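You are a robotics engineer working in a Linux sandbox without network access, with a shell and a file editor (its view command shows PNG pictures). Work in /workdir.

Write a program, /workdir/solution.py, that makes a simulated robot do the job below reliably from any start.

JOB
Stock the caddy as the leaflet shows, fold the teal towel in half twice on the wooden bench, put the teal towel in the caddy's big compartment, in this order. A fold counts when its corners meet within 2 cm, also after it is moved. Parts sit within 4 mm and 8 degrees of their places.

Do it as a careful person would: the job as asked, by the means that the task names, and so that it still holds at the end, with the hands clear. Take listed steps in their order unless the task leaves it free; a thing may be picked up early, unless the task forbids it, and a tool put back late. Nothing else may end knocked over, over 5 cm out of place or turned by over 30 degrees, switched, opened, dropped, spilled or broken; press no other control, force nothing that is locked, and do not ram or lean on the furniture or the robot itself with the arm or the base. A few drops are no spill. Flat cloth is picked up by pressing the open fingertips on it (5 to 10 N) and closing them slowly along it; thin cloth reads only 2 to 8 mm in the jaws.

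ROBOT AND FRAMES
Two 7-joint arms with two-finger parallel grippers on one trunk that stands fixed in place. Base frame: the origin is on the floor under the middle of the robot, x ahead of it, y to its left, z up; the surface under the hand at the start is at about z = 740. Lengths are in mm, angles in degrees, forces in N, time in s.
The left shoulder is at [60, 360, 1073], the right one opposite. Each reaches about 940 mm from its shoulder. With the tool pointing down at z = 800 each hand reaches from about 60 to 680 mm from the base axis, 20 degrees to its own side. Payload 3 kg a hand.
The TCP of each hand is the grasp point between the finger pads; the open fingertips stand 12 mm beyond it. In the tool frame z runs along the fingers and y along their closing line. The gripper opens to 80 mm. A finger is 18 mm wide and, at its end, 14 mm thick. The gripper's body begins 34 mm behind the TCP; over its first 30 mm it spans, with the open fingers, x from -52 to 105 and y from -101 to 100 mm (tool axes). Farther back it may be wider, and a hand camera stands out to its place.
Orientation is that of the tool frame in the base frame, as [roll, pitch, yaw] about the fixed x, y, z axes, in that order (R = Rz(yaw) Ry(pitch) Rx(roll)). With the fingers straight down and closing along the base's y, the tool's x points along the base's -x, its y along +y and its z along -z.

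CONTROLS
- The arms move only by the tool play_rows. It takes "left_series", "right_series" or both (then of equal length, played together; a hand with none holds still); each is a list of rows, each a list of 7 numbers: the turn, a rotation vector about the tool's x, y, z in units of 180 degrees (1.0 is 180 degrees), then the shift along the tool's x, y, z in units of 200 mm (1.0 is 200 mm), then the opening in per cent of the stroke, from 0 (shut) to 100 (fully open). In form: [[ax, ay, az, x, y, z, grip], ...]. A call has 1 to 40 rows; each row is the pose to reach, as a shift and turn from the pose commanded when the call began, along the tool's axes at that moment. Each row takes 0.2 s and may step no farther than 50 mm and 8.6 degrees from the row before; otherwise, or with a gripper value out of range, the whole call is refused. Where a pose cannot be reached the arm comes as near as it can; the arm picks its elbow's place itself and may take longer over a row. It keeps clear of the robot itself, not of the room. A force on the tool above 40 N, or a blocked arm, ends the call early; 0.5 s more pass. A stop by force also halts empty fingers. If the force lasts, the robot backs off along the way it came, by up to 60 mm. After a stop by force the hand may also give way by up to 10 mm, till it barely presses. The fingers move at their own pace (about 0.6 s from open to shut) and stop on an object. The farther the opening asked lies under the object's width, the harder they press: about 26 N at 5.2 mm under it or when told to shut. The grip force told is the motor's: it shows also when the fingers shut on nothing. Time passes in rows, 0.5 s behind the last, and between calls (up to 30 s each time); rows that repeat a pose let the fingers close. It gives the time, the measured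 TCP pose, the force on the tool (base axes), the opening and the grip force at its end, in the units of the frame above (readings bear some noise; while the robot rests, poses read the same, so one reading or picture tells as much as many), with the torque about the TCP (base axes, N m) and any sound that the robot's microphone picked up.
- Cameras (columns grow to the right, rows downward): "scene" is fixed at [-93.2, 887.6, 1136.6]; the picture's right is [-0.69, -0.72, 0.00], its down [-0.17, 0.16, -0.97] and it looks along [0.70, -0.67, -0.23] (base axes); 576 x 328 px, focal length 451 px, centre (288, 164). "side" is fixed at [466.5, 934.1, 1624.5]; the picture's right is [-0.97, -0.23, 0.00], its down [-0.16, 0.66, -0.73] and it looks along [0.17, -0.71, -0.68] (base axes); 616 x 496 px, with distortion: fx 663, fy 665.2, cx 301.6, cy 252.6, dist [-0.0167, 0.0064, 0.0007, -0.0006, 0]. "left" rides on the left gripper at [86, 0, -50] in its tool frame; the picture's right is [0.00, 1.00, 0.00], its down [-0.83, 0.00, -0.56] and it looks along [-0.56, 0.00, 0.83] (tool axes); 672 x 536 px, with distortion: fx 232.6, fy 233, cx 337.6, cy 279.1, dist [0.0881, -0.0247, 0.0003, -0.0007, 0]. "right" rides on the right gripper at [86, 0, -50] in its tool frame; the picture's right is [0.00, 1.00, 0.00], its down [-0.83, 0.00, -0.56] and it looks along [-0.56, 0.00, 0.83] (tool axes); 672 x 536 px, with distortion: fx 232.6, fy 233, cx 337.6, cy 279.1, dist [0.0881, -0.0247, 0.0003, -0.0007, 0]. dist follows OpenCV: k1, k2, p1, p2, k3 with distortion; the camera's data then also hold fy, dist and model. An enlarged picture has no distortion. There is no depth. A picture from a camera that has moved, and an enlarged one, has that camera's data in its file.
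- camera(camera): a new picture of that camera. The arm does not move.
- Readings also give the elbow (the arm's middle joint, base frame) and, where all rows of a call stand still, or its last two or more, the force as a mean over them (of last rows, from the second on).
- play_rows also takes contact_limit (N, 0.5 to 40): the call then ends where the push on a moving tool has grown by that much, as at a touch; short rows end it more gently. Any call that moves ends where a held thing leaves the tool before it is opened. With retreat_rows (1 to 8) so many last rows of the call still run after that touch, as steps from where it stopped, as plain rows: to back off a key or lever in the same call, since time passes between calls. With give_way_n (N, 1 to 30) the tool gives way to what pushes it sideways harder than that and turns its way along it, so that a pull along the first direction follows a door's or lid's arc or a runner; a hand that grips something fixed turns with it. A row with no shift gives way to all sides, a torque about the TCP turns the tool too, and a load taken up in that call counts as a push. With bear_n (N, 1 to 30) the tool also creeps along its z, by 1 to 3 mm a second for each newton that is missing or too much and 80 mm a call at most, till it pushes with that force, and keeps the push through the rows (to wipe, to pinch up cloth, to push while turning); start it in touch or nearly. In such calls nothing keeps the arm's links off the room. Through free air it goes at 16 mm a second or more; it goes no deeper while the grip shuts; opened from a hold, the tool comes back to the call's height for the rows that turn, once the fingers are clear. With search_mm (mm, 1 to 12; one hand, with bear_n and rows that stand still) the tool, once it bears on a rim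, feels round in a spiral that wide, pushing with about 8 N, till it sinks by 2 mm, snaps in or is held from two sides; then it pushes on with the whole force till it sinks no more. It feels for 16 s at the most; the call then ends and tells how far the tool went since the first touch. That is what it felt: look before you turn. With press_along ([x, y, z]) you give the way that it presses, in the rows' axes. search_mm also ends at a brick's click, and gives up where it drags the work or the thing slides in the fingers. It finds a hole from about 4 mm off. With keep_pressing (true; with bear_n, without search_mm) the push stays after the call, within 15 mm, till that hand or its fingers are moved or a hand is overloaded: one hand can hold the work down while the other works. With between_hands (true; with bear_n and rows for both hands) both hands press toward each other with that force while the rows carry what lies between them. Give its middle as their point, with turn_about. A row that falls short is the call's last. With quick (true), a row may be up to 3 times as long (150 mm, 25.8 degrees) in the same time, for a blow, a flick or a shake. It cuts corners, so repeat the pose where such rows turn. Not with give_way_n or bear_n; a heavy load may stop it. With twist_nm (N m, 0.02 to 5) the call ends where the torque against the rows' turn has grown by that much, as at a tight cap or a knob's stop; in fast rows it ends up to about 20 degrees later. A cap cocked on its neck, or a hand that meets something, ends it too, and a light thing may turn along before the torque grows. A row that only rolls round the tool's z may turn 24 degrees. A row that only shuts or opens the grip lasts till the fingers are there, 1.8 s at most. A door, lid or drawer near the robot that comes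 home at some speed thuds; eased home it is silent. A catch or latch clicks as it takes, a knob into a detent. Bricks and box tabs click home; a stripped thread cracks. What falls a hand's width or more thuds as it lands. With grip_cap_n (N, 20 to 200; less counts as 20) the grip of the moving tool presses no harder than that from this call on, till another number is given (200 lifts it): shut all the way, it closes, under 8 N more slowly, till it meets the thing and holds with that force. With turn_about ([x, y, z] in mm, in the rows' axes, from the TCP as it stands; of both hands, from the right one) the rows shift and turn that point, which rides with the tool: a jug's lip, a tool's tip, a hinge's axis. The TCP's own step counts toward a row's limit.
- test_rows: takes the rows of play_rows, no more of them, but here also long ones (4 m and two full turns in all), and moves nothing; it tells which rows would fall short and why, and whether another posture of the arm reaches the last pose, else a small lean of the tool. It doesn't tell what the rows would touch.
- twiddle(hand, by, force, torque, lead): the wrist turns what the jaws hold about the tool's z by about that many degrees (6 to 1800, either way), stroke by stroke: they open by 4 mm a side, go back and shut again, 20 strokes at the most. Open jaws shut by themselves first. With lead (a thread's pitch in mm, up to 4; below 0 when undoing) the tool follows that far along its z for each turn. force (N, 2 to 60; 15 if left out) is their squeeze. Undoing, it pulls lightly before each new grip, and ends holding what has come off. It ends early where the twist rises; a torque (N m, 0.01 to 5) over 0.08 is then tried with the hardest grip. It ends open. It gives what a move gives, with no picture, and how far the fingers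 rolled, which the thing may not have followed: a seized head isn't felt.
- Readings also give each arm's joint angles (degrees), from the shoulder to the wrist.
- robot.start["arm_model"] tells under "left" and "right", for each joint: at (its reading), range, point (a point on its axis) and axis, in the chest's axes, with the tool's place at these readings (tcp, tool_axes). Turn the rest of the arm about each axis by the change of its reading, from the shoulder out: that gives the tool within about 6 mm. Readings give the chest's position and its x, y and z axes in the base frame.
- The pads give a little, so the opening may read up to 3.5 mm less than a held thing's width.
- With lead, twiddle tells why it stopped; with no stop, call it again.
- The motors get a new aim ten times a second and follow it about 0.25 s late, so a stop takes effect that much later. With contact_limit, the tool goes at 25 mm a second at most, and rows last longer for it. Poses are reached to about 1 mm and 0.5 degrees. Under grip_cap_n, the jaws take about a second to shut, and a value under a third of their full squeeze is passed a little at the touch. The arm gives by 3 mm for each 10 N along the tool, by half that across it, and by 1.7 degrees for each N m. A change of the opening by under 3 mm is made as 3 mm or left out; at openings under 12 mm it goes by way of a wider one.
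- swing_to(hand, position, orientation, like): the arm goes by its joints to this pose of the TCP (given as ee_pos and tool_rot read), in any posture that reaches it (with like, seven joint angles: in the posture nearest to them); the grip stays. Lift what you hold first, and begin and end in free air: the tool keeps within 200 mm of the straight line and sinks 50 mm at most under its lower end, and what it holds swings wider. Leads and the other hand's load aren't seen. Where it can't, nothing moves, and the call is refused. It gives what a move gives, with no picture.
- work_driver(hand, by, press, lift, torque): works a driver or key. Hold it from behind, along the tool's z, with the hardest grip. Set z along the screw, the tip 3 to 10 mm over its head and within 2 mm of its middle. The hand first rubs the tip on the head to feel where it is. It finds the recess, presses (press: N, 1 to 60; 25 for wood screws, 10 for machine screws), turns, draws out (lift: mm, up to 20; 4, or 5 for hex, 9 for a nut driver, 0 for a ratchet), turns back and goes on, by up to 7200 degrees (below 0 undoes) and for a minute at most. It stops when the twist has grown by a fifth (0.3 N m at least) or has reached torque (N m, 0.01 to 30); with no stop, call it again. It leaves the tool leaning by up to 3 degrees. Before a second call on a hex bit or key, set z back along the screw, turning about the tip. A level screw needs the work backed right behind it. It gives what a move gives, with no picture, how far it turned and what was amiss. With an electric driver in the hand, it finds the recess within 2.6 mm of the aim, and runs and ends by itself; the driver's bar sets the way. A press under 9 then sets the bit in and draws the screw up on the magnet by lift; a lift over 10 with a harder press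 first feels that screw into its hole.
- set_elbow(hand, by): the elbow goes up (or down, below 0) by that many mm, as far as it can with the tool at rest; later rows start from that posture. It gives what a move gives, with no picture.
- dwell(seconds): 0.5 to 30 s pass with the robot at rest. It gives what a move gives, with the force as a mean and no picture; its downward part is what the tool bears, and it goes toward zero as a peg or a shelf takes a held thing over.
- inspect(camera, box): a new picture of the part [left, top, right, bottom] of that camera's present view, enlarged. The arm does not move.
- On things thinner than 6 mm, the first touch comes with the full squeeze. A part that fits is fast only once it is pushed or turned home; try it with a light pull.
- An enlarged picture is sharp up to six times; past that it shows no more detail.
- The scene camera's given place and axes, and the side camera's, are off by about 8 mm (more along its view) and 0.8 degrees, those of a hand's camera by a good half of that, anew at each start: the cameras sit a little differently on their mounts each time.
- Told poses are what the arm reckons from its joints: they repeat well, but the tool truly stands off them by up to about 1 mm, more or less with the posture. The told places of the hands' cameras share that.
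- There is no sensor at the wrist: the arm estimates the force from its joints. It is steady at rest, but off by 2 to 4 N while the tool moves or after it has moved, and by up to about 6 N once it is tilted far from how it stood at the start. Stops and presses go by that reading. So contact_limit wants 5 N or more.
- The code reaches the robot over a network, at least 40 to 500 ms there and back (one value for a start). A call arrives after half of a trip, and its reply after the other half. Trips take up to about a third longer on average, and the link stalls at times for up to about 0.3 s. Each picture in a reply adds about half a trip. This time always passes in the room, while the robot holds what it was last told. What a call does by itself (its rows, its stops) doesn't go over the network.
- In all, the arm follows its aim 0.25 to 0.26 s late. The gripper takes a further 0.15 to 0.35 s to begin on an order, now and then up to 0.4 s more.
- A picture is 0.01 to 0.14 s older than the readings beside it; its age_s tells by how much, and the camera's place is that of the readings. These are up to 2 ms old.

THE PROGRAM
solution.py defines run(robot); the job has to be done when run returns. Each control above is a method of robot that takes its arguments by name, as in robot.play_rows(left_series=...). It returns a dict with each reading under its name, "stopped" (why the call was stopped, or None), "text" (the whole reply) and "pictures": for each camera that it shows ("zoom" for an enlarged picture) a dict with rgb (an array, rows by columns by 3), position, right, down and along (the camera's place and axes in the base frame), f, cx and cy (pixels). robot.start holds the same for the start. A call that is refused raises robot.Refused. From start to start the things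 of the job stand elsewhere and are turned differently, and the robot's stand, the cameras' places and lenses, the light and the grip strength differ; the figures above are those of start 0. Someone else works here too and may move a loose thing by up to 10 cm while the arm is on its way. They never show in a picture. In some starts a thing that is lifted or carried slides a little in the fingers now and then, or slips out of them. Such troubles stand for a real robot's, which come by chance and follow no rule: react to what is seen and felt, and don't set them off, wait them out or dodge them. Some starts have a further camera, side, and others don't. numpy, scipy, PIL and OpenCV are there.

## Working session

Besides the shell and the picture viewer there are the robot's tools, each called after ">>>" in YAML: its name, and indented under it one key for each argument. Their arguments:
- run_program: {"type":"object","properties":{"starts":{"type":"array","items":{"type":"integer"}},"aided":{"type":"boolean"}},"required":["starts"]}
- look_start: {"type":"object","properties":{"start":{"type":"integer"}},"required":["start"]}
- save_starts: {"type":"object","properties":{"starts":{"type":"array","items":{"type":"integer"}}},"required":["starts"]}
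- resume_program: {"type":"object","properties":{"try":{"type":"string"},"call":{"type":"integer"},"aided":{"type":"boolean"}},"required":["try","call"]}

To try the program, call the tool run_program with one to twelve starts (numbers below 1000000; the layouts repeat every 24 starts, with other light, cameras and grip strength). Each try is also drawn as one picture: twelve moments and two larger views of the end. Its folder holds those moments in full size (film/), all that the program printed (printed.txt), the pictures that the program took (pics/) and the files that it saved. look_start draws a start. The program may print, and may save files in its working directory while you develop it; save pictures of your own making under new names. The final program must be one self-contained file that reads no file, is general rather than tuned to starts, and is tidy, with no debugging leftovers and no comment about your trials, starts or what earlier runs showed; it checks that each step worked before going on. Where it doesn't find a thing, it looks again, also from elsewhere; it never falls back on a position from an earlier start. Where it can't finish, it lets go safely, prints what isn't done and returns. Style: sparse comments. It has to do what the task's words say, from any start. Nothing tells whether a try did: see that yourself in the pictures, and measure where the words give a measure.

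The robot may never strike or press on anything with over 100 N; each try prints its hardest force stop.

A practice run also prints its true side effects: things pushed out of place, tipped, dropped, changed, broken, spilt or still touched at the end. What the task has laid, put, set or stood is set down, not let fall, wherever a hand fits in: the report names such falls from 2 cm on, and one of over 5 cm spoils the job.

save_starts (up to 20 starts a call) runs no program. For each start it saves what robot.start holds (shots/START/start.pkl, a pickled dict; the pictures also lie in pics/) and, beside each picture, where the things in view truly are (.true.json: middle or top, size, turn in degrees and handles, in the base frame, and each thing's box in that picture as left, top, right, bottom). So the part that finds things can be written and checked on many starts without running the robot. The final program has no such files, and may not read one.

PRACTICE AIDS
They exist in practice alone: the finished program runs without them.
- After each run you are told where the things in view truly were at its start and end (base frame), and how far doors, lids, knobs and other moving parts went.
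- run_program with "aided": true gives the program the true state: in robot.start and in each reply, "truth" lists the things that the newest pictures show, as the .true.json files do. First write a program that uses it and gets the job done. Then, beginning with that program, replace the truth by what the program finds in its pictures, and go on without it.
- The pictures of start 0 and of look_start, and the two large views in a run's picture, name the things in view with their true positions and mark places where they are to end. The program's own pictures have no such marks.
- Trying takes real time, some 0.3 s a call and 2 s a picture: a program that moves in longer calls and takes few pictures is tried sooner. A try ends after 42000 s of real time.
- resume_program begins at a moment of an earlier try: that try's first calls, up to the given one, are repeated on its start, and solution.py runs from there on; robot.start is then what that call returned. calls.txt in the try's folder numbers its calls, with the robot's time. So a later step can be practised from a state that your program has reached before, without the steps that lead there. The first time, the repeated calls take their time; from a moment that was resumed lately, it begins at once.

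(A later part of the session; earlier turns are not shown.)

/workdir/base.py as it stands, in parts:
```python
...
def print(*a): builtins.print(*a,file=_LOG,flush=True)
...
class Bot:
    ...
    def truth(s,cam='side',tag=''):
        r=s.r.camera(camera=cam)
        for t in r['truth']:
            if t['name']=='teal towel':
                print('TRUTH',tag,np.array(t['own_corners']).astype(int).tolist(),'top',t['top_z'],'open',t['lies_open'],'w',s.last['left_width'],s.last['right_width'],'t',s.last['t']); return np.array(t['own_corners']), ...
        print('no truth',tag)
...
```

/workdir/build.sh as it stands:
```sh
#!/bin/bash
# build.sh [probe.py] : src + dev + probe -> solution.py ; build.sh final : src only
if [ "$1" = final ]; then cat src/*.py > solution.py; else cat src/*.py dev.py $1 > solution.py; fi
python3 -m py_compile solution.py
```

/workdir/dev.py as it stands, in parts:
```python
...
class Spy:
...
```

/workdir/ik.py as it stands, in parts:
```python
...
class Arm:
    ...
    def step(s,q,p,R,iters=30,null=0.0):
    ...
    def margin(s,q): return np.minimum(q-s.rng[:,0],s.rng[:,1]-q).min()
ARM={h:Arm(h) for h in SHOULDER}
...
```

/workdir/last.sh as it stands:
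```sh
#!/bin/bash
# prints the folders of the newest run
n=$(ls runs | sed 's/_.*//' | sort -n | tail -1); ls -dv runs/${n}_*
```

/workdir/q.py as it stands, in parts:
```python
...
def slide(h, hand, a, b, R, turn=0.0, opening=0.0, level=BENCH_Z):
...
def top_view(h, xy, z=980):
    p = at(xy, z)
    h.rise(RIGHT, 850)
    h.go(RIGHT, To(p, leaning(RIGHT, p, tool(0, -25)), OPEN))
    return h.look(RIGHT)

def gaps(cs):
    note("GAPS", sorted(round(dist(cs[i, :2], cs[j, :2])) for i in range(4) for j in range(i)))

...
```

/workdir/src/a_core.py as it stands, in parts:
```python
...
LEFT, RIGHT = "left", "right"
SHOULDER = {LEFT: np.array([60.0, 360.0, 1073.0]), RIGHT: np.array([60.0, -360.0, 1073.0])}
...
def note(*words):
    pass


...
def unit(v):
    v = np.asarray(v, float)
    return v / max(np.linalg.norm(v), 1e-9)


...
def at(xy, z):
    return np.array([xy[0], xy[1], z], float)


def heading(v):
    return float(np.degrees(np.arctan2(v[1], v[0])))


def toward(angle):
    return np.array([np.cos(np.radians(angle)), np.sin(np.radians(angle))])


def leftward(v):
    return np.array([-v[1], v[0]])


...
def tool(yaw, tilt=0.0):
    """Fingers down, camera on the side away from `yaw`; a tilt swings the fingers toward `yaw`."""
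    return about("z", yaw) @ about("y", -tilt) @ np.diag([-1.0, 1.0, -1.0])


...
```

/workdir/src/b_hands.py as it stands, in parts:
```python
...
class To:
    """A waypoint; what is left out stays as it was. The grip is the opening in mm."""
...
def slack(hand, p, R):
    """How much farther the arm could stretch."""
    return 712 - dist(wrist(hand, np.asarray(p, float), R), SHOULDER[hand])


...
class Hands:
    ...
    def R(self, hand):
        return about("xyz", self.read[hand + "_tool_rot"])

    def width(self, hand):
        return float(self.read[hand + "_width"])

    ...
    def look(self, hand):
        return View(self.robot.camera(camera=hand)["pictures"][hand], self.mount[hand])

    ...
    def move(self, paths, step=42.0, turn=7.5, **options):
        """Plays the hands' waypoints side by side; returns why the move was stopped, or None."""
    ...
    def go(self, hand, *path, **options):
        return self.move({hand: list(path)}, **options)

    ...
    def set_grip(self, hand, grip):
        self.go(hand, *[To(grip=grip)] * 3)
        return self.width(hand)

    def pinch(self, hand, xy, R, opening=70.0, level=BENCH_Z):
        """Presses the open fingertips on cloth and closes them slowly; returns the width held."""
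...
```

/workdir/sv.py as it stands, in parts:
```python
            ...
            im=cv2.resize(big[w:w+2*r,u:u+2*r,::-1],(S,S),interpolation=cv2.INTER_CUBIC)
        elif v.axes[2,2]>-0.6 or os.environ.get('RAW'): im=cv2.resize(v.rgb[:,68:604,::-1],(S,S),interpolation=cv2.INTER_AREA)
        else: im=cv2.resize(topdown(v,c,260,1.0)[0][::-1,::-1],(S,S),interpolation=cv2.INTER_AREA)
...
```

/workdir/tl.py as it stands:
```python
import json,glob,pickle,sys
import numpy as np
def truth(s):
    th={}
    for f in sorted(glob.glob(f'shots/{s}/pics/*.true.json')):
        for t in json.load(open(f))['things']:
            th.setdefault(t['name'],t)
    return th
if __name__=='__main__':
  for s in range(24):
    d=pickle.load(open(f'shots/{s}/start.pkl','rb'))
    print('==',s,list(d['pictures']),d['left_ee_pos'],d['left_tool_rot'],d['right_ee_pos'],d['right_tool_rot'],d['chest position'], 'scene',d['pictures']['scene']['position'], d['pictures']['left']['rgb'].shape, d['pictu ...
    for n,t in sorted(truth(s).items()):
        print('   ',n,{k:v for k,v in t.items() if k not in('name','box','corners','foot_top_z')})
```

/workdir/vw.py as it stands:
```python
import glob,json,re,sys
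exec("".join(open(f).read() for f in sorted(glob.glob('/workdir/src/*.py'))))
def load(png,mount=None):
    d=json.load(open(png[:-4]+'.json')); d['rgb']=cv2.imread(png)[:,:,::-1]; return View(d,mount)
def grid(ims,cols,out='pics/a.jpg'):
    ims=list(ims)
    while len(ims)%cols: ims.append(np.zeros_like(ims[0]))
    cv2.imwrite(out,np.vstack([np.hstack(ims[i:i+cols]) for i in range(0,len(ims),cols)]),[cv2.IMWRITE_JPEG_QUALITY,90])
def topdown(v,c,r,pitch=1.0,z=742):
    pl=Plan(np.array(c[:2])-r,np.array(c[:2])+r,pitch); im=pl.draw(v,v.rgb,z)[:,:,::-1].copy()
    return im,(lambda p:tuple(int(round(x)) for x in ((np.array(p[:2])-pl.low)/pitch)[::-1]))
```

View /workdir/pics/a.jpg

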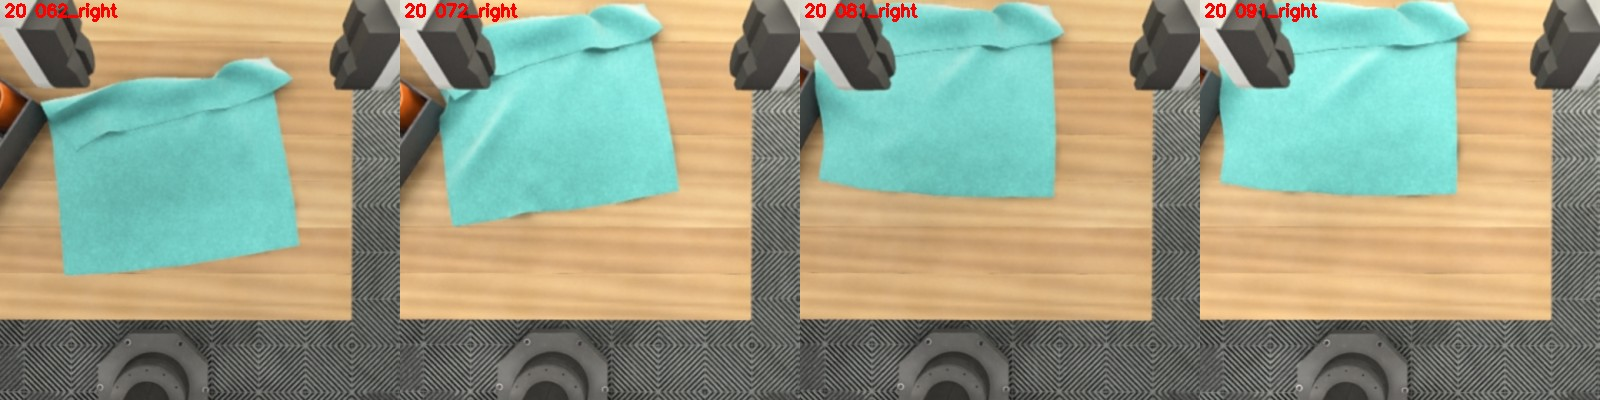

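```bash
cd /workdir
cat > lq3.py <<'E'

def hand_over(h, m1, u, H, a=-50, opening=56):
    """The right hand pinches an edge at m1 and gives the pleat to the left hand at H."""
    w = h.pinch(RIGHT, m1 + 36 * u, tool(heading(-u) % 360), opening)
    RR = tool(a + 180, 20); RL = tool(a, 65)
    g = H + RR[:, 0] * -24
    h.move({RIGHT: [To(h.p(RIGHT) + [0, 0, 15]), To(H, RR)], LEFT: [To(g - RL[:, 2] * 120 + [0, 0, 40], RL, 70), To(g - RL[:, 2] * 60)]}, step=30)
    h.look(LEFT)
    h.go(LEFT, To(g), step=20)
    note("gap", h.p(LEFT) - g, "left holds", h.set_grip(LEFT, 0))
    h.look(LEFT)
    h.set_grip(RIGHT, 60)
    h.go(RIGHT, To(H - RR[:, 2] * 60))

def pair(p, a, span, tl, tr, drop=0):
    p = np.array(p, float)
    return To(p, tool(a, tl)), To(p + at(toward(a), 0) * span - [0, 0, drop], tool(a + 180, tr))

def both(h, *pairs, **kw):
    return h.move({LEFT: [p[0] for p in pairs], RIGHT: [p[1] for p in pairs]}, **kw)
E
cat > q6.py <<'E'
def run(robot):
    robot = Spy(robot); h = Hands(robot)
    c0 = np.array([525., -415.]); x0, y0 = c0
    NL = np.array([508, -132.]); u = toward(-66); v = toward(24)
    hand_over(h, NL + 45 * v, u, at(c0 + [30, 300], 805), a=-60)
    top_view(h, c0 + [160, 120], 960); cs = np.array(robot.truth["teal towel"]["own_corners"])[:, :2]
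    NR, FR = cs[3], cs[2]; v = unit(FR - NR); v = toward(heading(unit(NR - h.p(LEFT)[:2])) + 95); u = -leftward(v)
    h.pinch(RIGHT, NR + 45 * v - 16 * u, tool(heading(-u) % 360), 56)
    yl = y0 + 320; s = 264
    both(h, pair([x0 + 20, yl, 850], -65, s, 65, 0, 20), pair([x0 - 20, yl, 1060], -75, s, 70, 10), step=30)
    note(h.read["left_ft_force"], h.read["right_ft_force"]); robot.camera(camera="side")
    both(h, pair([x0 - 90, yl, 1060], -80, s, 70, 10), pair([x0 - 90, yl, 830], -80, s, 60, 10), pair([x0, yl, 815], -75, s, 60, 10), pair([x0 + 100, yl, 785], -58, s, 60, 0, 20), step=30)
    h.robot.camera(camera="side")
    h.set_grip(LEFT, 60)
    h.go(LEFT, To(h.p(LEFT) - h.R(LEFT)[:, 2] * 60), To([x0 - 110, y0 + 520, 980]))
    h.go(RIGHT, To(h.p(RIGHT) + [60, 0, -5]), step=25)
    h.set_grip(RIGHT, 70)
    top_view(h, c0 + [190, 170], 980)
E
cat lq2.py lq3.py q6.py > q.py && ./build.sh q.py
```

```text
(no output)
```

>>> resume_program:
  try: "runs/015_start20"
  call: 37
  aided: true

```text
start 20: the program ran to its end; ended at 125 s after 26 calls; force stops 1, the hardest at 40 N; side effects: none; picture: runs/017_start20/film.png
truly, at the start (base frame, mm): grey caddy middle [748.0, 154.0, 762.0], turned -124.0 degrees; green brush middle [652.0, 475.0, 758.0], turned -90.0 degrees; red brush middle [652.0, 435.0, 758.0], turned -90.0 degrees; yellow brush middle [652.0, 395.0, 758.0], turned -90.0 degrees; orange bottle middle [855.0, 454.0, 805.0], turned -99.0 degrees; blue bottle middle [858.0, 401.0, 805.0], turned -90.0 degrees; purple jar middle [784.0, 399.0, 768.0], turned -90.0 degrees; pink jar middle [784.0, 471.0, 768.0], turned -90.0 degrees; teal towel middle [675.0, -213.0, 759.0], its own corners [[693.0, -212.0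, 741.0], [728.0, -285.0, 741.0], [656.0, -280.0, 775.0], [610.0, -79.0, 741.0]], 32% lying open; wooden bench top [930.0, 200.0, 740.0], turned -90.0 degrees; caddy's big compartment top [744.0, 199.0, 744.0], turned -124.0 degrees
truly, at the end (base frame, mm): grey caddy middle [748.0, 154.0, 762.0], turned -124.0 degrees; green brush middle [652.0, 475.0, 758.0], turned -90.0 degrees; red brush middle [652.0, 435.0, 758.0], turned -90.0 degrees; yellow brush middle [652.0, 395.0, 758.0], turned -90.0 degrees; orange bottle middle [855.0, 454.0, 805.0], turned -99.0 degrees; blue bottle middle [858.0, 401.0, 805.0], turned -90.0 degrees; purple jar middle [784.0, 399.0, 768.0], turned -90.0 degrees; pink jar middle [784.0, 471.0, 768.0], turned -90.0 degrees; teal towel middle [618.0, -258.0, 737.0], its own corners [[583.0, -102.0, 742.0], [507.0, -206.0, 649.0], [580.0, -456.0, 738.0], [733.0, -354.0, 743.0]], 74% lying open; wooden bench top [930.0, 200.0, 740.0], turned -90.0 degrees; caddy's big compartment top [744.0, 199.0, 744.0], turned -124.0 degrees
```

```bash
cd /workdir && python3 sv.py 6 3; cat $(./last.sh)/log.txt
```

```text
  3  83.4 pinch right [564,-147] 753.9 10.9
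  5  85.8   TRUTH left [[526,-78,797],[611,-89,751],[772,-311,770],[577,-357,741]] top 819.0 open 0.66
  7  88.8 gap [-0.3,0.6,0.4] left holds 2.7
  8  88.8   TRUTH left [[526,-78,796],[612,-88,758],[770,-310,770],[577,-357,741]] top 821.0 open 0.66
 12  95.9   TRUTH right [[525,-79,797],[611,-88,756],[770,-309,770],[577,-357,741]] top 821.0 open 0.66
 15 103.4 pinch right [618,-332] 754.4 2.7
 16 107.1 [-5,2.5,0.7] [0.8,-1,-1.5]
 17 107.1   TRUTH side [[487,-85,1044],[510,-86,825],[588,-369,825],[558,-354,1013]] top 1067.0 open 0.13
 18 112.1 stopped stopped in row 22 (left hand): the force on the tool passed its limit at 40 N (the readings are from after the stop); the commanded pose is now the measured one
 19 112.1   TRUTH side [[563,-86,785],[508,-173,623],[535,-435,744],[675,-344,743]] top 806.0 open 0.56
 26 124.6   TRUTH right [[583,-102,742],[507,-206,649],[580,-456,738],[733,-354,743]] top 749.0 open 0.74
```

View /workdir/pics/a.jpg

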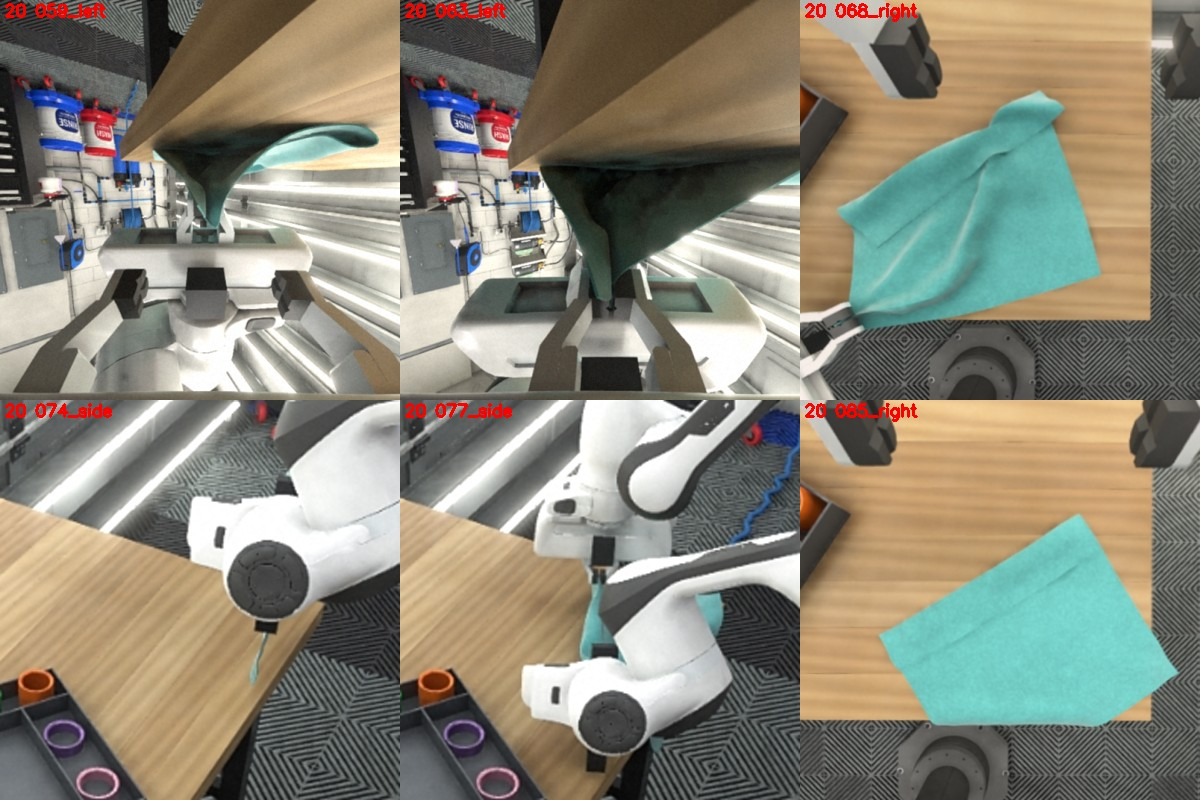

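```bash
cd /workdir && cat > t_ik2.py <<'E'
exec(open('ik.py').read())
A=ARM[LEFT]; rs=np.random.RandomState(0)
print(A.rng.tolist())
def best(p,R,n=14):
    out=[]
    for k in range(n):
        q=A.rng[:,0]+(A.rng[:,1]-A.rng[:,0])*(0.15+0.7*rs.rand(7)); q[0]=rs.uniform(-90,0); q[1]=rs.uniform(0,80); q[2]=rs.uniform(-90,90)
        q,e=A.step(q,p,R,40)
        if e<3:
            q,e=A.step(q,p,R,25,0.08)
            if e<3: out.append((A.margin(q),q))
    return max(out,key=lambda o:o[0]) if out else None
for p in ([555,-305,790],[555,-105,790],[605,-205,790]):
  for a in (-30,-50,-70,-90):
    for t in (45,65):
        b=best(np.array(p,float),tool(a+180,-t))
        print(p,a,t,'slack %.0f'%slack(LEFT,p,tool(a+180,-t)),None if b is None else (round(b[0]),b[1].round().tolist()))
E
time python3 t_ik2.py
```

```text
[[-164.0, 164.0], [-99.0, 99.0], [-164.0, 164.0], [6.0, 174.0], [-164.0, 164.0], [-33.0, 179.0], [-209.0, 119.0]]
[555, -305, 790] -30 45 slack 57 (33, [41.0, 66.0, 17.0, 67.0, -90.0, 24.0, -89.0])
[555, -305, 790] -30 65 slack 61 (34, [45.0, 65.0, 14.0, 70.0, -130.0, 32.0, -48.0])
[555, -305, 790] -50 45 slack 60 (32, [46.0, 67.0, 2.0, 68.0, -65.0, -1.0, -119.0])
[555, -305, 790] -50 65 slack 49 (2, [24.0, 75.0, 41.0, 66.0, -162.0, 20.0, -58.0])
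[555, -305, 790] -70 45 slack 59 (25, [27.0, 74.0, 32.0, 71.0, -50.0, 2.0, -174.0])
[555, -305, 790] -70 65 slack 59 (30, [50.0, 65.0, 6.0, 66.0, 134.0, 19.0, 32.0])
[555, -305, 790] -90 45 slack 48 (34, [54.0, 65.0, -3.0, 66.0, 73.0, 29.0, 84.0])
[555, -305, 790] -90 65 slack 55 (32, [40.0, 67.0, 16.0, 67.0, 94.0, 30.0, 49.0])
[555, -105, 790] -30 45 slack 201 (33, [21.0, 46.0, 21.0, 103.0, -131.0, 20.0, -54.0])
[555, -105, 790] -30 65 slack 196 None
[555, -105, 790] -50 45 slack 201 (29, [-90.0, -58.0, 133.0, 106.0, 135.0, 29.0, 76.0])
[555, -105, 790] -50 65 slack 188 None
[555, -105, 790] -70 45 slack 198 (50, [51.0, 43.0, -7.0, 104.0, 114.0, 23.0, 49.0])
[555, -105, 790] -70 65 slack 201 (32, [9.0, 50.0, 33.0, 105.0, 132.0, 27.0, 4.0])
[555, -105, 790] -90 45 slack 180 (56, [41.0, 43.0, -1.0, 104.0, 89.0, 34.0, 51.0])
[555, -105, 790] -90 65 slack 183 (54, [34.0, 45.0, 1.0, 105.0, 107.0, 51.0, 31.0])
[605, -205, 790] -30 45 slack 101 (41, [37.0, 58.0, 7.0, 79.0, -99.0, 12.0, -78.0])
[605, -205, 790] -30 65 slack 100 (20, [52.0, 57.0, -7.0, 81.0, -144.0, 24.0, -20.0])
[605, -205, 790] -50 45 slack 102 (33, [61.0, 61.0, -12.0, 76.0, 105.0, 4.0, 86.0])
[605, -205, 790] -50 65 slack 90 None
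[605, -205, 790] -70 45 slack 99 (41, [39.0, 58.0, 13.0, 81.0, 79.0, 8.0, 76.0])
[605, -205, 790] -70 65 slack 102 (39, [28.0, 59.0, 22.0, 80.0, 125.0, 22.0, 23.0])
[605, -205, 790] -90 45 slack 82 (41, [36.0, 58.0, 11.0, 80.0, 65.0, 27.0, 74.0])
[605, -205, 790] -90 65 slack 88 (39, [50.0, 60.0, -14.0, 81.0, 111.0, 53.0, 48.0])
real	0m5.790s
user	0m5.630s
sys	0m0.095s
```

```bash
cd /workdir && cat > lq3.py <<'E'

def hand_over(h, m1, u, H, a=-80, opening=56):
    """The right hand pinches an edge at m1 and gives the pleat to the left hand at H."""
    w = h.pinch(RIGHT, m1 + 36 * u, tool(heading(-u) % 360), opening)
    RR = tool(a + 180, 35); RL = tool(a + 180, -58)
    g = H + RR[:, 0] * -24
    h.go(RIGHT, To(h.p(RIGHT) + [0, 0, 15]), To(H, RR), step=30)
    p = g - RL[:, 2] * 130 + [0, 0, 40]
    h.read = h.robot.swing_to(hand=LEFT, position=p.tolist(), orientation=Rotation.from_matrix(RL).as_euler("xyz", True).tolist(), like=[40, 50, 0, 90, 100, 30, 50])
    note(h.read["left_joint angles"])
    h.go(LEFT, To(g - RL[:, 2] * 50, RL, 70), To(g), step=20)
    note("gap", h.p(LEFT) - g, "left holds", h.set_grip(LEFT, 0), h.read["left_joint angles"])
    h.look(LEFT)
    h.set_grip(RIGHT, 60)
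    h.go(RIGHT, To(H - RR[:, 2] * 60))

def pair(p, a, span, tl, tr, drop=0):
    p = np.array(p, float)
    return To(p, tool(min(a, -75) + 180, -tl)), To(p + at(toward(a), 0) * span - [0, 0, drop], tool(a + 180, tr))

def both(h, *pairs, **kw):
    return h.move({LEFT: [p[0] for p in pairs], RIGHT: [p[1] for p in pairs]}, **kw)
E
cat > q6.py <<'E'
def run(robot):
    robot = Spy(robot); h = Hands(robot)
    c0 = np.array([525., -415.]); x0, y0 = c0
    slide(h, RIGHT, np.array([600, -215.]), np.array([700, -200.]), tool(-60), turn=-20, opening=70)
    top_view(h, c0 + [170, 170], 980); cs = np.array(robot.truth["teal towel"]["own_corners"])[:, :2]
    NL, NR = cs[1], cs[2]; u = unit(NR - NL); v = leftward(u)
    m1 = NL + 148 * v
    hand_over(h, m1, u, at(m1 + [-30, 10], 805))
    top_view(h, c0 + [160, 120], 960); cs = np.array(robot.truth["teal towel"]["own_corners"])[:, :2]
    NR = cs[2]; v = unit(cs[3] - NR); u = -leftward(v)
    h.pinch(RIGHT, NR + 148 * v - 16 * u, tool(heading(-u) % 360), 56)
    yl = y0 + 320; s = 266
    both(h, pair([h.p(LEFT)[0], yl, 850], heading(h.p(RIGHT) - h.p(LEFT)), s, 55, 0, 20), pair([x0 + 60, yl, 940], -85, s, 55, 10), step=30)
    note(h.read["left_ft_force"], h.read["right_ft_force"]); robot.camera(camera="side")
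    both(h, pair([x0 - 50, yl, 930], -90, s, 55, 10), pair([x0 - 50, yl, 830], -90, s, 50, 10), pair([x0 + 40, yl, 810], -90, s, 45, 0), pair([x0 + 110, yl, 772], -85, s, 42, 0, 14), step=30)
    h.robot.camera(camera="side")
    h.move({k: [To(grip=26)] * 3 + [To(h.p(k) + [25, 0, 4]), To(h.p(k) + [30, 0, 60])] for k in SHOULDER}, step=15)
    h.go(LEFT, To(h.p(LEFT) - h.R(LEFT)[:, 2] * 60), To([x0 - 10, y0 + 520, 1000]))
    top_view(h, c0 + [130, 170], 960); gaps(np.array(robot.truth["teal towel"]["own_corners"]))
E
cat lq2.py lq3.py q6.py > q.py && ./build.sh q.py; tail -1 runs/017_start20/calls.txt
```

```text
63 124.7 s camera
```

>>> resume_program:
  try: "runs/017_start20"
  call: 63
  aided: true

```text
start 20: the program ran to its end; ended at 200 s after 32 calls; force stops 1, the hardest at 40 N; side effects: none; picture: runs/018_start20/film.png
truly, at the start (base frame, mm): grey caddy middle [748.0, 154.0, 762.0], turned -124.0 degrees; green brush middle [652.0, 475.0, 758.0], turned -90.0 degrees; red brush middle [652.0, 435.0, 758.0], turned -90.0 degrees; yellow brush middle [652.0, 395.0, 758.0], turned -90.0 degrees; orange bottle middle [855.0, 454.0, 805.0], turned -99.0 degrees; blue bottle middle [858.0, 401.0, 805.0], turned -90.0 degrees; purple jar middle [784.0, 399.0, 768.0], turned -90.0 degrees; pink jar middle [784.0, 471.0, 768.0], turned -90.0 degrees; teal towel middle [675.0, -213.0, 759.0], its own corners [[693.0, -212.0, 741.0], [728.0, -285.0, 741.0], [656.0, -280.0, 775.0], [610.0, -79.0, 741.0]], 32% lying open; wooden bench top [930.0, 200.0, 740.0], turned -90.0 degrees; caddy's big compartment top [744.0, 199.0, 744.0], turned -124.0 degrees
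truly, at the end (base frame, mm): grey caddy middle [748.0, 154.0, 762.0], turned -124.0 degrees; green brush middle [652.0, 475.0, 758.0], turned -90.0 degrees; red brush middle [652.0, 435.0, 758.0], turned -90.0 degrees; yellow brush middle [652.0, 395.0, 758.0], turned -90.0 degrees; orange bottle middle [855.0, 454.0, 805.0], turned -99.0 degrees; blue bottle middle [858.0, 401.0, 805.0], turned -90.0 degrees; purple jar middle [784.0, 399.0, 768.0], turned -90.0 degrees; pink jar middle [784.0, 471.0, 768.0], turned -90.0 degrees; teal towel middle [673.0, -190.0, 743.0], its own corners [[647.0, -41.0, 745.0], [513.0, -99.0, 741.0], [626.0, -372.0, 744.0], [755.0, -311.0, 743.0]], 69% lying open; wooden bench top [930.0, 200.0, 740.0], turned -90.0 degrees; caddy's big compartment top [744.0, 199.0, 744.0], turned -124.0 degrees
```

```bash
cd /workdir && python3 sv.py 6 3; cat $(./last.sh)/log.txt
```

```text
  4 132.1 slid [700,-200,754] [-4,-3.1,6.6]
  8 137.1   TRUTH right [[721,-88,742],[535,-128,741],[591,-415,744],[769,-375,743]] top 748.0 open 0.82
 11 150.6 pinch right [687,-135] 754.3 6.1
 13 157.3 [17,24,5,116,89,44,49]
 15 161.6 gap [-0.9,-0.1,-0.6] left holds 0.0 [23.8,46.2,9,96.4,96.2,36.1,44.3]
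 16 161.6   TRUTH left [[650,-44,787],[527,-85,741],[603,-371,743],[775,-301,743]] top 798.0 open 0.71
 20 168.1   TRUTH right [[638,-45,752],[519,-87,741],[603,-371,743],[775,-301,743]] top 774.0 open 0.73
 23 183.6 pinch right [734,-300] 754.4 6.5
 24 185.1 stopped stopped in row 4 (right hand): the held thing left the tool; the commanded pose is now the measured one
 24 185.1 [-3.1,2.2,1.4] [-0.9,-0.5,0.9]
 25 185.1   TRUTH side [[642,-43,743],[513,-99,741],[625,-372,744],[755,-311,743]] top 770.0 open 0.69
 27 190.2   TRUTH side [[647,-41,745],[513,-99,741],[626,-372,744],[755,-311,743]] top 767.0 open 0.69
 32 199.9   TRUTH right [[647,-41,745],[513,-99,741],[626,-372,744],[755,-311,743]] top 767.0 open 0.69
 32 199.9 GAPS [143,146,291,295,322,332]
```

View /workdir/pics/a.jpg

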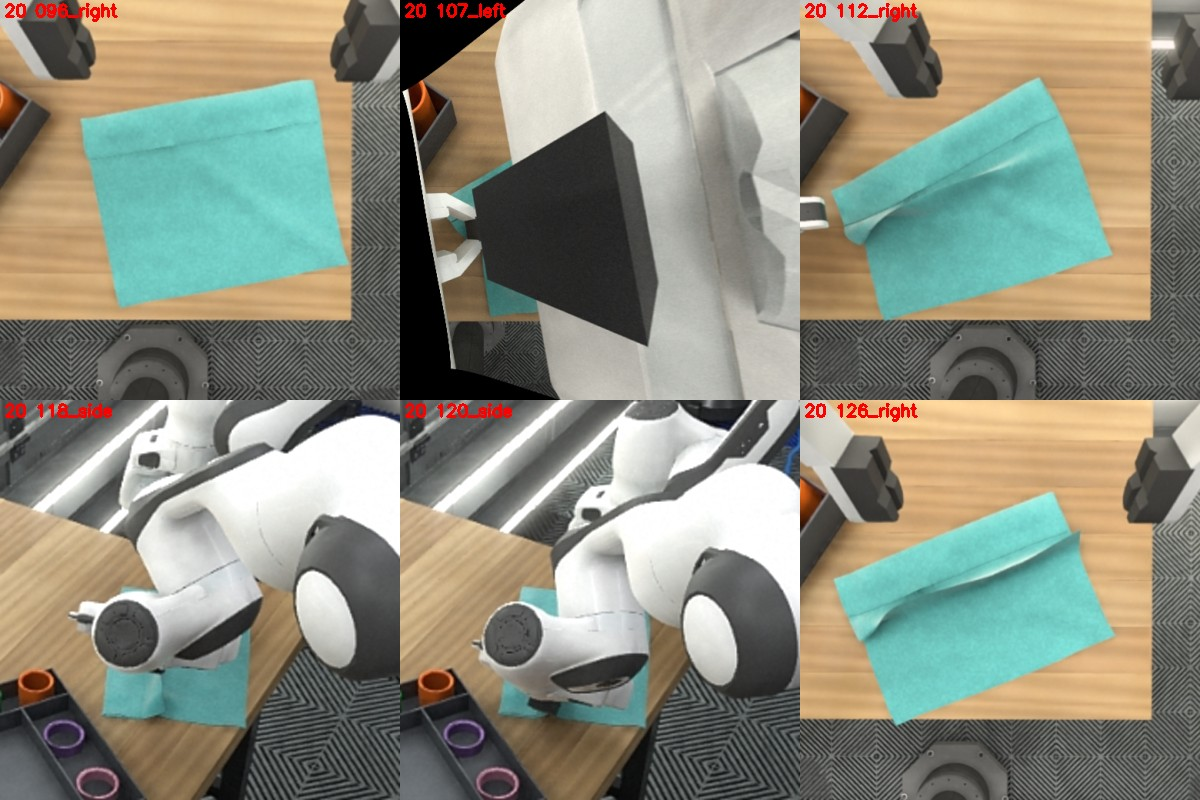

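```bash
cd /workdir
cat > q6.py <<'E'
def in_tool(h, hand):
    cs = np.array(h.robot.truth["teal towel"]["own_corners"]); c = cs[np.argmin(np.linalg.norm(cs - h.p(hand), axis=1))]
    note("corner in", hand, (c - h.p(hand)) @ h.R(hand))

def run(robot):
    robot = Spy(robot); h = Hands(robot)
    c0 = np.array([525., -415.]); x0, y0 = c0
    NL, NR = np.array([535, -128.]), np.array([591, -415.]); u = unit(NR - NL); v = leftward(u); d = unit(u + v)
    h.pinch(RIGHT, NL + 42 * d, tool(heading(-d) % 360), 68)
    h.look(RIGHT); in_tool(h, RIGHT)
    RR = tool(105, 35); RL = tool(105, -58); H = at(c0 + [30, 300], 805)
    h.go(RIGHT, To(h.p(RIGHT) + [0, 0, 15]), To(H, RR), step=30)
    g = H + RR @ [-25, 0, -6]
    h.go(LEFT, To(g - RL[:, 2] * 90, RL, 70))
    h.look(LEFT); in_tool(h, RIGHT)
    h.go(LEFT, To(g), step=20)
    note("left holds", h.set_grip(LEFT, 0))
    h.set_grip(RIGHT, 60)
    h.go(RIGHT, To(H - RR[:, 2] * 60))
    top_view(h, c0 + [160, 120], 960); in_tool(h, LEFT); cs = np.array(robot.truth["teal towel"]["own_corners"])[:, :2]
    NR = cs[2]; v = unit(cs[3] - NR); u = -leftward(v); d = unit(v - u)
    h.pinch(RIGHT, NR + 40 * d, tool(heading(d)), 68)
    yl = y0 + 320; s = 236
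    def pr(p, a, tl, tr, drop=0):
        L, R = pair(p, a, s, tl, 0, drop); R.R = tool(a + 90, tr) @ tool(0).T @ tool(45); return L, R
    both(h, pr([x0 + 20, yl, 850], -70, 55, 0, 20), pr([x0 - 20, yl, 1060], -80, 55, -15), step=30)
    note(h.read["left_ft_force"], h.read["right_ft_force"]); robot.camera(camera="side")
    both(h, pr([x0 - 80, yl, 1060], -85, 55, -15), pr([x0 - 80, yl, 830], -85, 50, -15), pr([x0, yl, 810], -80, 45, -10), pr([x0 + 120, yl, 772], -68, 42, 0, 10), step=30)
    h.robot.camera(camera="side")
    h.go(LEFT, To(grip=26), To(), To(), To(h.p(LEFT) + [25, 8, 4]), To(h.p(LEFT) + [30, 10, 60]), To([x0 - 10, y0 + 520, 1000]), step=25)
    h.go(RIGHT, To(h.p(RIGHT) + [40, 0, -3]), step=25)
    h.set_grip(RIGHT, 70)
    top_view(h, c0 + [190, 170], 980)
E
python3 - <<'E'
s=open('/workdir/q6.py').read()
s=s.replace("    h.go(LEFT, To(g - RL[:, 2] * 90, RL, 70))\n","""    h.read = h.robot.swing_to(hand=LEFT, position=(g - RL[:, 2] * 130 + [0, 0, 40]).tolist(), orientation=Rotation.from_matrix(RL).as_euler("xyz", True).tolist(), like=[20, 40, 5, 100, 90, 40, 48])
    h.go(LEFT, To(g - RL[:, 2] * 90, RL, 70))\n""")
open('/workdir/q6.py','w').write(s)
E
cat lq2.py lq3.py q6.py > q.py && ./build.sh q.py; sed -n 68,72p runs/018_start20/calls.txt
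```

```text
68 133.0 s play_rows
69 134.0 s play_rows
70 137.1 s play_rows
71 137.2 s camera
72 140.6 s play_rows
```

>>> resume_program:
  try: "runs/018_start20"
  call: 71
  aided: true

```text
start 20: the program ran to its end; ended at 194 s after 27 calls; force stops 0; side effects: none; picture: runs/019_start20/film.png
truly, at the start (base frame, mm): grey caddy middle [748.0, 154.0, 762.0], turned -124.0 degrees; green brush middle [652.0, 475.0, 758.0], turned -90.0 degrees; red brush middle [652.0, 435.0, 758.0], turned -90.0 degrees; yellow brush middle [652.0, 395.0, 758.0], turned -90.0 degrees; orange bottle middle [855.0, 454.0, 805.0], turned -99.0 degrees; blue bottle middle [858.0, 401.0, 805.0], turned -90.0 degrees; purple jar middle [784.0, 399.0, 768.0], turned -90.0 degrees; pink jar middle [784.0, 471.0, 768.0], turned -90.0 degrees; teal towel middle [675.0, -213.0, 759.0], its own corners [[693.0, -212.0, 741.0], [728.0, -285.0, 741.0], [656.0, -280.0, 775.0], [610.0, -79.0, 741.0]], 32% lying open; wooden bench top [930.0, 200.0, 740.0], turned -90.0 degrees; caddy's big compartment top [744.0, 199.0, 744.0], turned -124.0 degrees
truly, at the end (base frame, mm): grey caddy middle [748.0, 154.0, 762.0], turned -124.0 degrees; green brush middle [652.0, 475.0, 758.0], turned -90.0 degrees; red brush middle [652.0, 435.0, 758.0], turned -90.0 degrees; yellow brush middle [652.0, 395.0, 758.0], turned -90.0 degrees; orange bottle middle [855.0, 454.0, 805.0], turned -99.0 degrees; blue bottle middle [858.0, 401.0, 805.0], turned -90.0 degrees; purple jar middle [784.0, 399.0, 768.0], turned -90.0 degrees; pink jar middle [784.0, 471.0, 768.0], turned -90.0 degrees; teal towel middle [654.0, -260.0, 742.0], its own corners [[489.0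, -213.0, 684.0], [650.0, -109.0, 756.0], [768.0, -354.0, 765.0], [635.0, -444.0, 739.0]], 76% lying open; wooden bench top [930.0, 200.0, 740.0], turned -90.0 degrees; caddy's big compartment top [744.0, 199.0, 744.0], turned -124.0 degrees
```

```bash
cd /workdir && sed -i 's/v.axes\[2,2\]>-0.6 or/v.axes[2,2]>-0.6 or v.eye[2]<900 or "left" in f or/' sv.py && python3 sv.py 6 3; cat $(./last.sh)/log.txt
```

```text
  3 147.9 pinch right [570,-151] 753.9 2.4
  4 147.9   TRUTH right [[699,-90,742],[542,-132,763],[577,-396,743],[763,-369,743]] top 768.0 open 0.73
  4 147.9 corner in right [-34.4,0.3,-9.3]
  8 156.0   TRUTH left [[667,-65,742],[547,-97,831],[512,-331,743],[699,-342,743]] top 831.0 open 0.68
  8 156.0 corner in right [-32.3,2.4,-11.2]
 10 159.7 left holds 2.0
 14 166.6   TRUTH right [[673,-59,742],[550,-93,831],[504,-316,742],[691,-339,743]] top 831.0 open 0.68
 14 166.6 corner in left [2.7,-0.2,-8.4]
 17 173.1 pinch right [536,-291] 753.9 2.7
 18 176.5 [-2.1,-4.8,1.4] [-0.9,5.4,-1.7]
 19 176.5   TRUTH side [[541,-88,791],[503,-92,1068],[521,-352,1079],[577,-355,819]] top 1079.0 open 0.22
 21 181.4   TRUTH side [[500,-203,649],[645,-91,782],[710,-348,774],[594,-436,740]] top 782.0 open 0.68
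 27 193.8   TRUTH right [[489,-213,684],[650,-109,756],[768,-354,765],[635,-444,739]] top 765.0 open 0.76
```

View /workdir/pics/a.jpg

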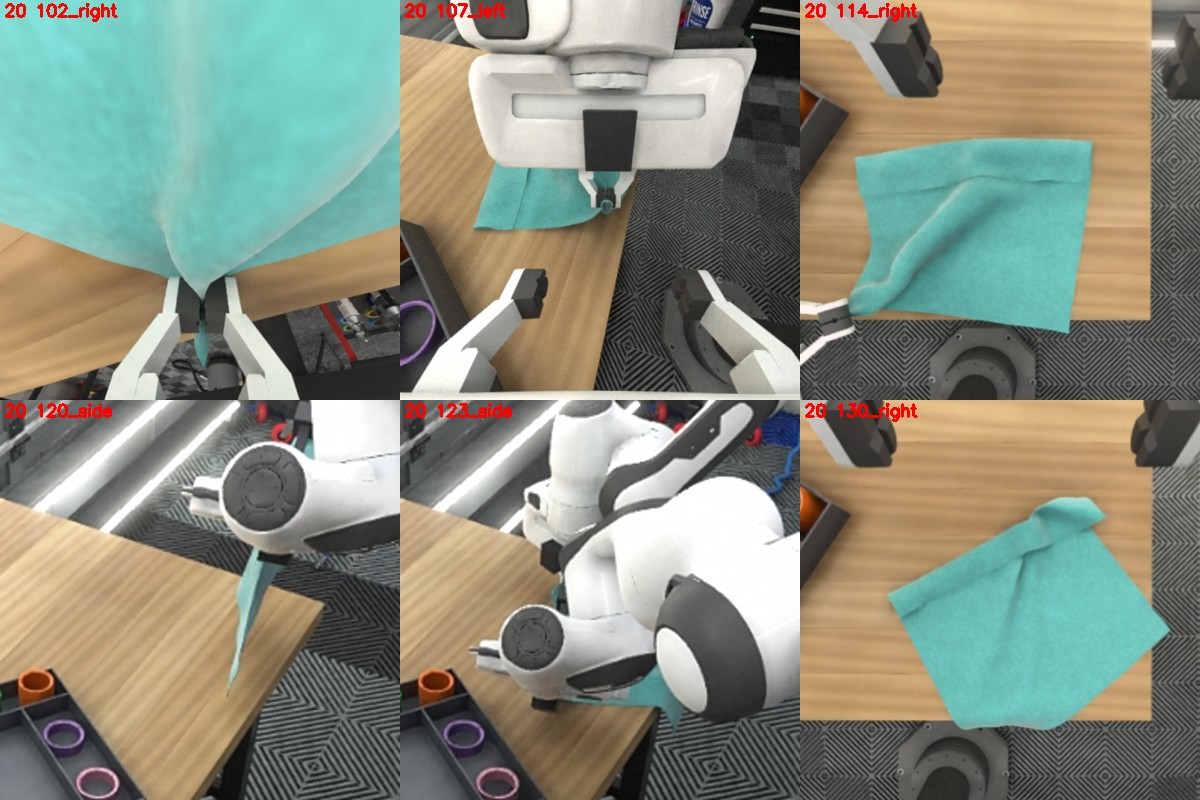

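```bash
cd /workdir
cat > q6.py <<'E'
def pose_of(h):
    cs = np.array(h.robot.truth["teal towel"]["own_corners"])[:, :2]
    NL, NR = cs[0], cs[3]; u = unit(NR - NL); v = leftward(u)
    return NL, NR, u, v

def run(robot):
    robot = Spy(robot); h = Hands(robot)
    c0 = np.array([525., -415.]); x0, y0 = c0
    yl = y0 + 320; s = 236
    def pr(p, a, tl, tr, drop=0):
        L, R = pair(p, a, s, tl, 0, drop); R.R = tool(a + 90, tr) @ tool(0).T @ tool(125); return L, R
    both(h, pr([x0 - 80, yl, 1060], -85, 55, -15), pr([x0 - 80, yl, 830], -85, 50, -15), pr([x0, yl, 810], -85, 45, -10), pr([x0 + 140, yl, 772], -78, 42, 0, 10), step=30)
    h.go(LEFT, To(grip=26), To(), To(), To(h.p(LEFT) + [25, 8, 4]), To(h.p(LEFT) + [30, 10, 60]), To([x0 - 10, y0 + 520, 1000]), step=25)
    h.set_grip(RIGHT, 70)
    top_view(h, c0 + [140, 170], 980)
    slide(h, RIGHT, c0 + [70, 190], c0 + [210, 190], tool(-70), turn=-12, opening=70)
    top_view(h, c0 + [170, 170], 980)
E
cat lq2.py lq3.py q6.py > q.py && ./build.sh q.py; sed -n 87,91p runs/019_start20/calls.txt
```

```text
87 169.7 s play_rows
88 173.1 s play_rows
89 176.5 s play_rows
90 176.5 s camera
91 181.4 s play_rows
```

>>> resume_program:
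  try: "runs/019_start20"
  call: 90
  aided: true

```text
start 20: the program ran to its end; ended at 210 s after 14 calls; force stops 0; side effects: none; picture: runs/020_start20/film.png
truly, at the start (base frame, mm): grey caddy middle [748.0, 154.0, 762.0], turned -124.0 degrees; green brush middle [652.0, 475.0, 758.0], turned -90.0 degrees; red brush middle [652.0, 435.0, 758.0], turned -90.0 degrees; yellow brush middle [652.0, 395.0, 758.0], turned -90.0 degrees; orange bottle middle [855.0, 454.0, 805.0], turned -99.0 degrees; blue bottle middle [858.0, 401.0, 805.0], turned -90.0 degrees; purple jar middle [784.0, 399.0, 768.0], turned -90.0 degrees; pink jar middle [784.0, 471.0, 768.0], turned -90.0 degrees; teal towel middle [675.0, -213.0, 759.0], its own corners [[693.0, -212.0, 741.0], [728.0, -285.0, 741.0], [656.0, -280.0, 775.0], [610.0, -79.0, 741.0]], 32% lying open; wooden bench top [930.0, 200.0, 740.0], turned -90.0 degrees; caddy's big compartment top [744.0, 199.0, 744.0], turned -124.0 degrees
truly, at the end (base frame, mm): grey caddy middle [748.0, 154.0, 762.0], turned -124.0 degrees; green brush middle [652.0, 475.0, 758.0], turned -90.0 degrees; red brush middle [652.0, 435.0, 758.0], turned -90.0 degrees; yellow brush middle [652.0, 395.0, 758.0], turned -90.0 degrees; orange bottle middle [855.0, 454.0, 805.0], turned -99.0 degrees; blue bottle middle [858.0, 401.0, 805.0], turned -90.0 degrees; purple jar middle [784.0, 399.0, 768.0], turned -90.0 degrees; pink jar middle [784.0, 471.0, 768.0], turned -90.0 degrees; teal towel middle [756.0, -254.0, 744.0], its own corners [[592.0, -158.0, 741.0], [802.0, -103.0, 743.0], [822.0, -389.0, 744.0], [646.0, -325.0, 743.0]], 65% lying open; wooden bench top [930.0, 200.0,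 740.0], turned -90.0 degrees; caddy's big compartment top [744.0, 199.0, 744.0], turned -124.0 degrees
```

```bash
cd /workdir && python3 sv.py 2 2; cat $(./last.sh)/log.txt
```

```text
  6 196.2   TRUTH right [[496,-191,673],[637,-93,743],[735,-361,744],[537,-343,743]] top 774.0 open 0.6
 10 204.6 slid [735,-225,753] [-3.9,-1.6,7]
 14 209.7   TRUTH right [[592,-158,741],[802,-103,743],[822,-389,744],[646,-325,743]] top 772.0 open 0.65
```

View /workdir/pics/a.jpg

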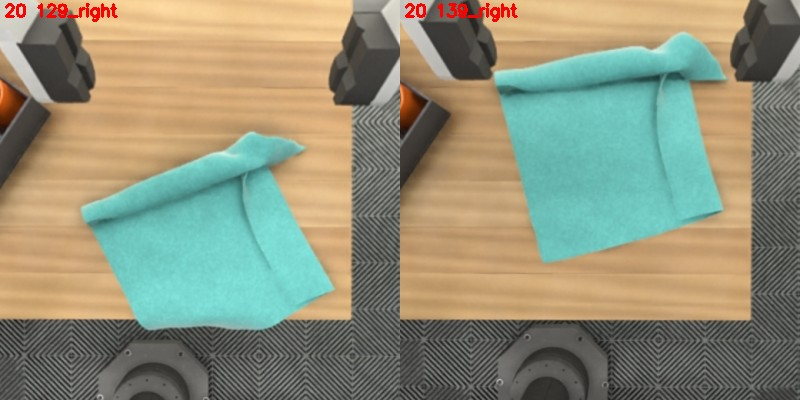

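```bash
cd /workdir
cat > q6.py <<'E'
def in_tool(h, hand):
    h.look(hand)
    cs = np.array(h.robot.truth["teal towel"]["own_corners"]); c = cs[np.argmin(np.linalg.norm(cs - h.p(hand), axis=1))]
    note("corner in", hand, (c - h.p(hand)) @ h.R(hand), h.width(hand))

def run(robot):
    robot = Spy(robot); h = Hands(robot)
    c0 = np.array([525., -415.]); x0, y0 = c0
    in_tool(h, RIGHT)
    h.go(RIGHT, To(h.p(RIGHT) + [0, 0, 3]), To(grip=22), To(), To(), To())
    in_tool(h, RIGHT)
    h.go(RIGHT, To(h.p(RIGHT) + h.R(RIGHT)[:, 0] * 22), To(), step=12)
    in_tool(h, RIGHT)
    h.set_grip(RIGHT, 0)
    in_tool(h, RIGHT)
    yl = y0 + 320; s = 272
    def pr(p, a, tl, tr, drop=0):
        L, R = pair(p, a, s, tl, 0, drop); R.R = tool(a + 90, tr) @ tool(0).T @ tool(80); return L, R
    both(h, pr([x0 + 20, yl, 850], -70, 55, 0, 20), pr([x0 - 20, yl, 1060], -80, 55, -15), step=30)
    note(h.read["left_ft_force"], h.read["right_ft_force"], h.width(LEFT), h.width(RIGHT)); robot.camera(camera="side")
    both(h, pr([x0 - 80, yl, 1060], -85, 55, -15), pr([x0 - 80, yl, 830], -85, 50, -15), pr([x0, yl, 810], -85, 45, -10), pr([x0 + 150, yl, 768], -80, 42, -20, 8), step=30)
    h.move({k: [To(grip=26)] * 3 + [To(h.p(k) + [35, 5, 4]), To(h.p(k) + [40, 5, 60])] for k in SHOULDER}, step=20)
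    h.go(LEFT, To([x0 - 10, y0 + 520, 1000]))
    top_view(h, c0 + [140, 170], 980)
    slide(h, RIGHT, c0 + [80, 180], c0 + [210, 180], tool(-70), turn=-10, opening=70)
    top_view(h, c0 + [170, 170], 980)
E
cat lq2.py lq3.py q6.py > q.py && ./build.sh q.py
```

```text
(no output)
```

>>> resume_program:
  try: "runs/019_start20"
  call: 88
  aided: true

```text
start 20: the program ran to its end; ended at 213 s after 23 calls; force stops 0; side effects: none; picture: runs/021_start20/film.png
truly, at the start (base frame, mm): grey caddy middle [748.0, 154.0, 762.0], turned -124.0 degrees; green brush middle [652.0, 475.0, 758.0], turned -90.0 degrees; red brush middle [652.0, 435.0, 758.0], turned -90.0 degrees; yellow brush middle [652.0, 395.0, 758.0], turned -90.0 degrees; orange bottle middle [855.0, 454.0, 805.0], turned -99.0 degrees; blue bottle middle [858.0, 401.0, 805.0], turned -90.0 degrees; purple jar middle [784.0, 399.0, 768.0], turned -90.0 degrees; pink jar middle [784.0, 471.0, 768.0], turned -90.0 degrees; teal towel middle [675.0, -213.0, 759.0], its own corners [[693.0, -212.0, 741.0], [728.0, -285.0, 741.0], [656.0, -280.0, 775.0], [610.0, -79.0, 741.0]], 32% lying open; wooden bench top [930.0, 200.0, 740.0], turned -90.0 degrees; caddy's big compartment top [744.0, 199.0, 744.0], turned -124.0 degrees
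truly, at the end (base frame, mm): grey caddy middle [748.0, 154.0, 762.0], turned -124.0 degrees; green brush middle [652.0, 475.0, 758.0], turned -90.0 degrees; red brush middle [652.0, 435.0, 758.0], turned -90.0 degrees; yellow brush middle [652.0, 395.0, 758.0], turned -90.0 degrees; orange bottle middle [855.0, 454.0, 805.0], turned -99.0 degrees; blue bottle middle [858.0, 401.0, 805.0], turned -90.0 degrees; purple jar middle [784.0, 399.0, 768.0], turned -90.0 degrees; pink jar middle [784.0, 471.0, 768.0], turned -90.0 degrees; teal towel middle [717.0, -226.0, 741.0], its own corners [[576.0, -74.0, 741.0], [867.0, -86.0, 751.0], [858.0, -377.0, 748.0], [565.0, -365.0, 741.0]], 100% lying open; wooden bench top [930.0, 200.0, 740.0], turned -90.0 degrees; caddy's big compartment top [744.0, 199.0, 744.0], turned -124.0 degrees
```

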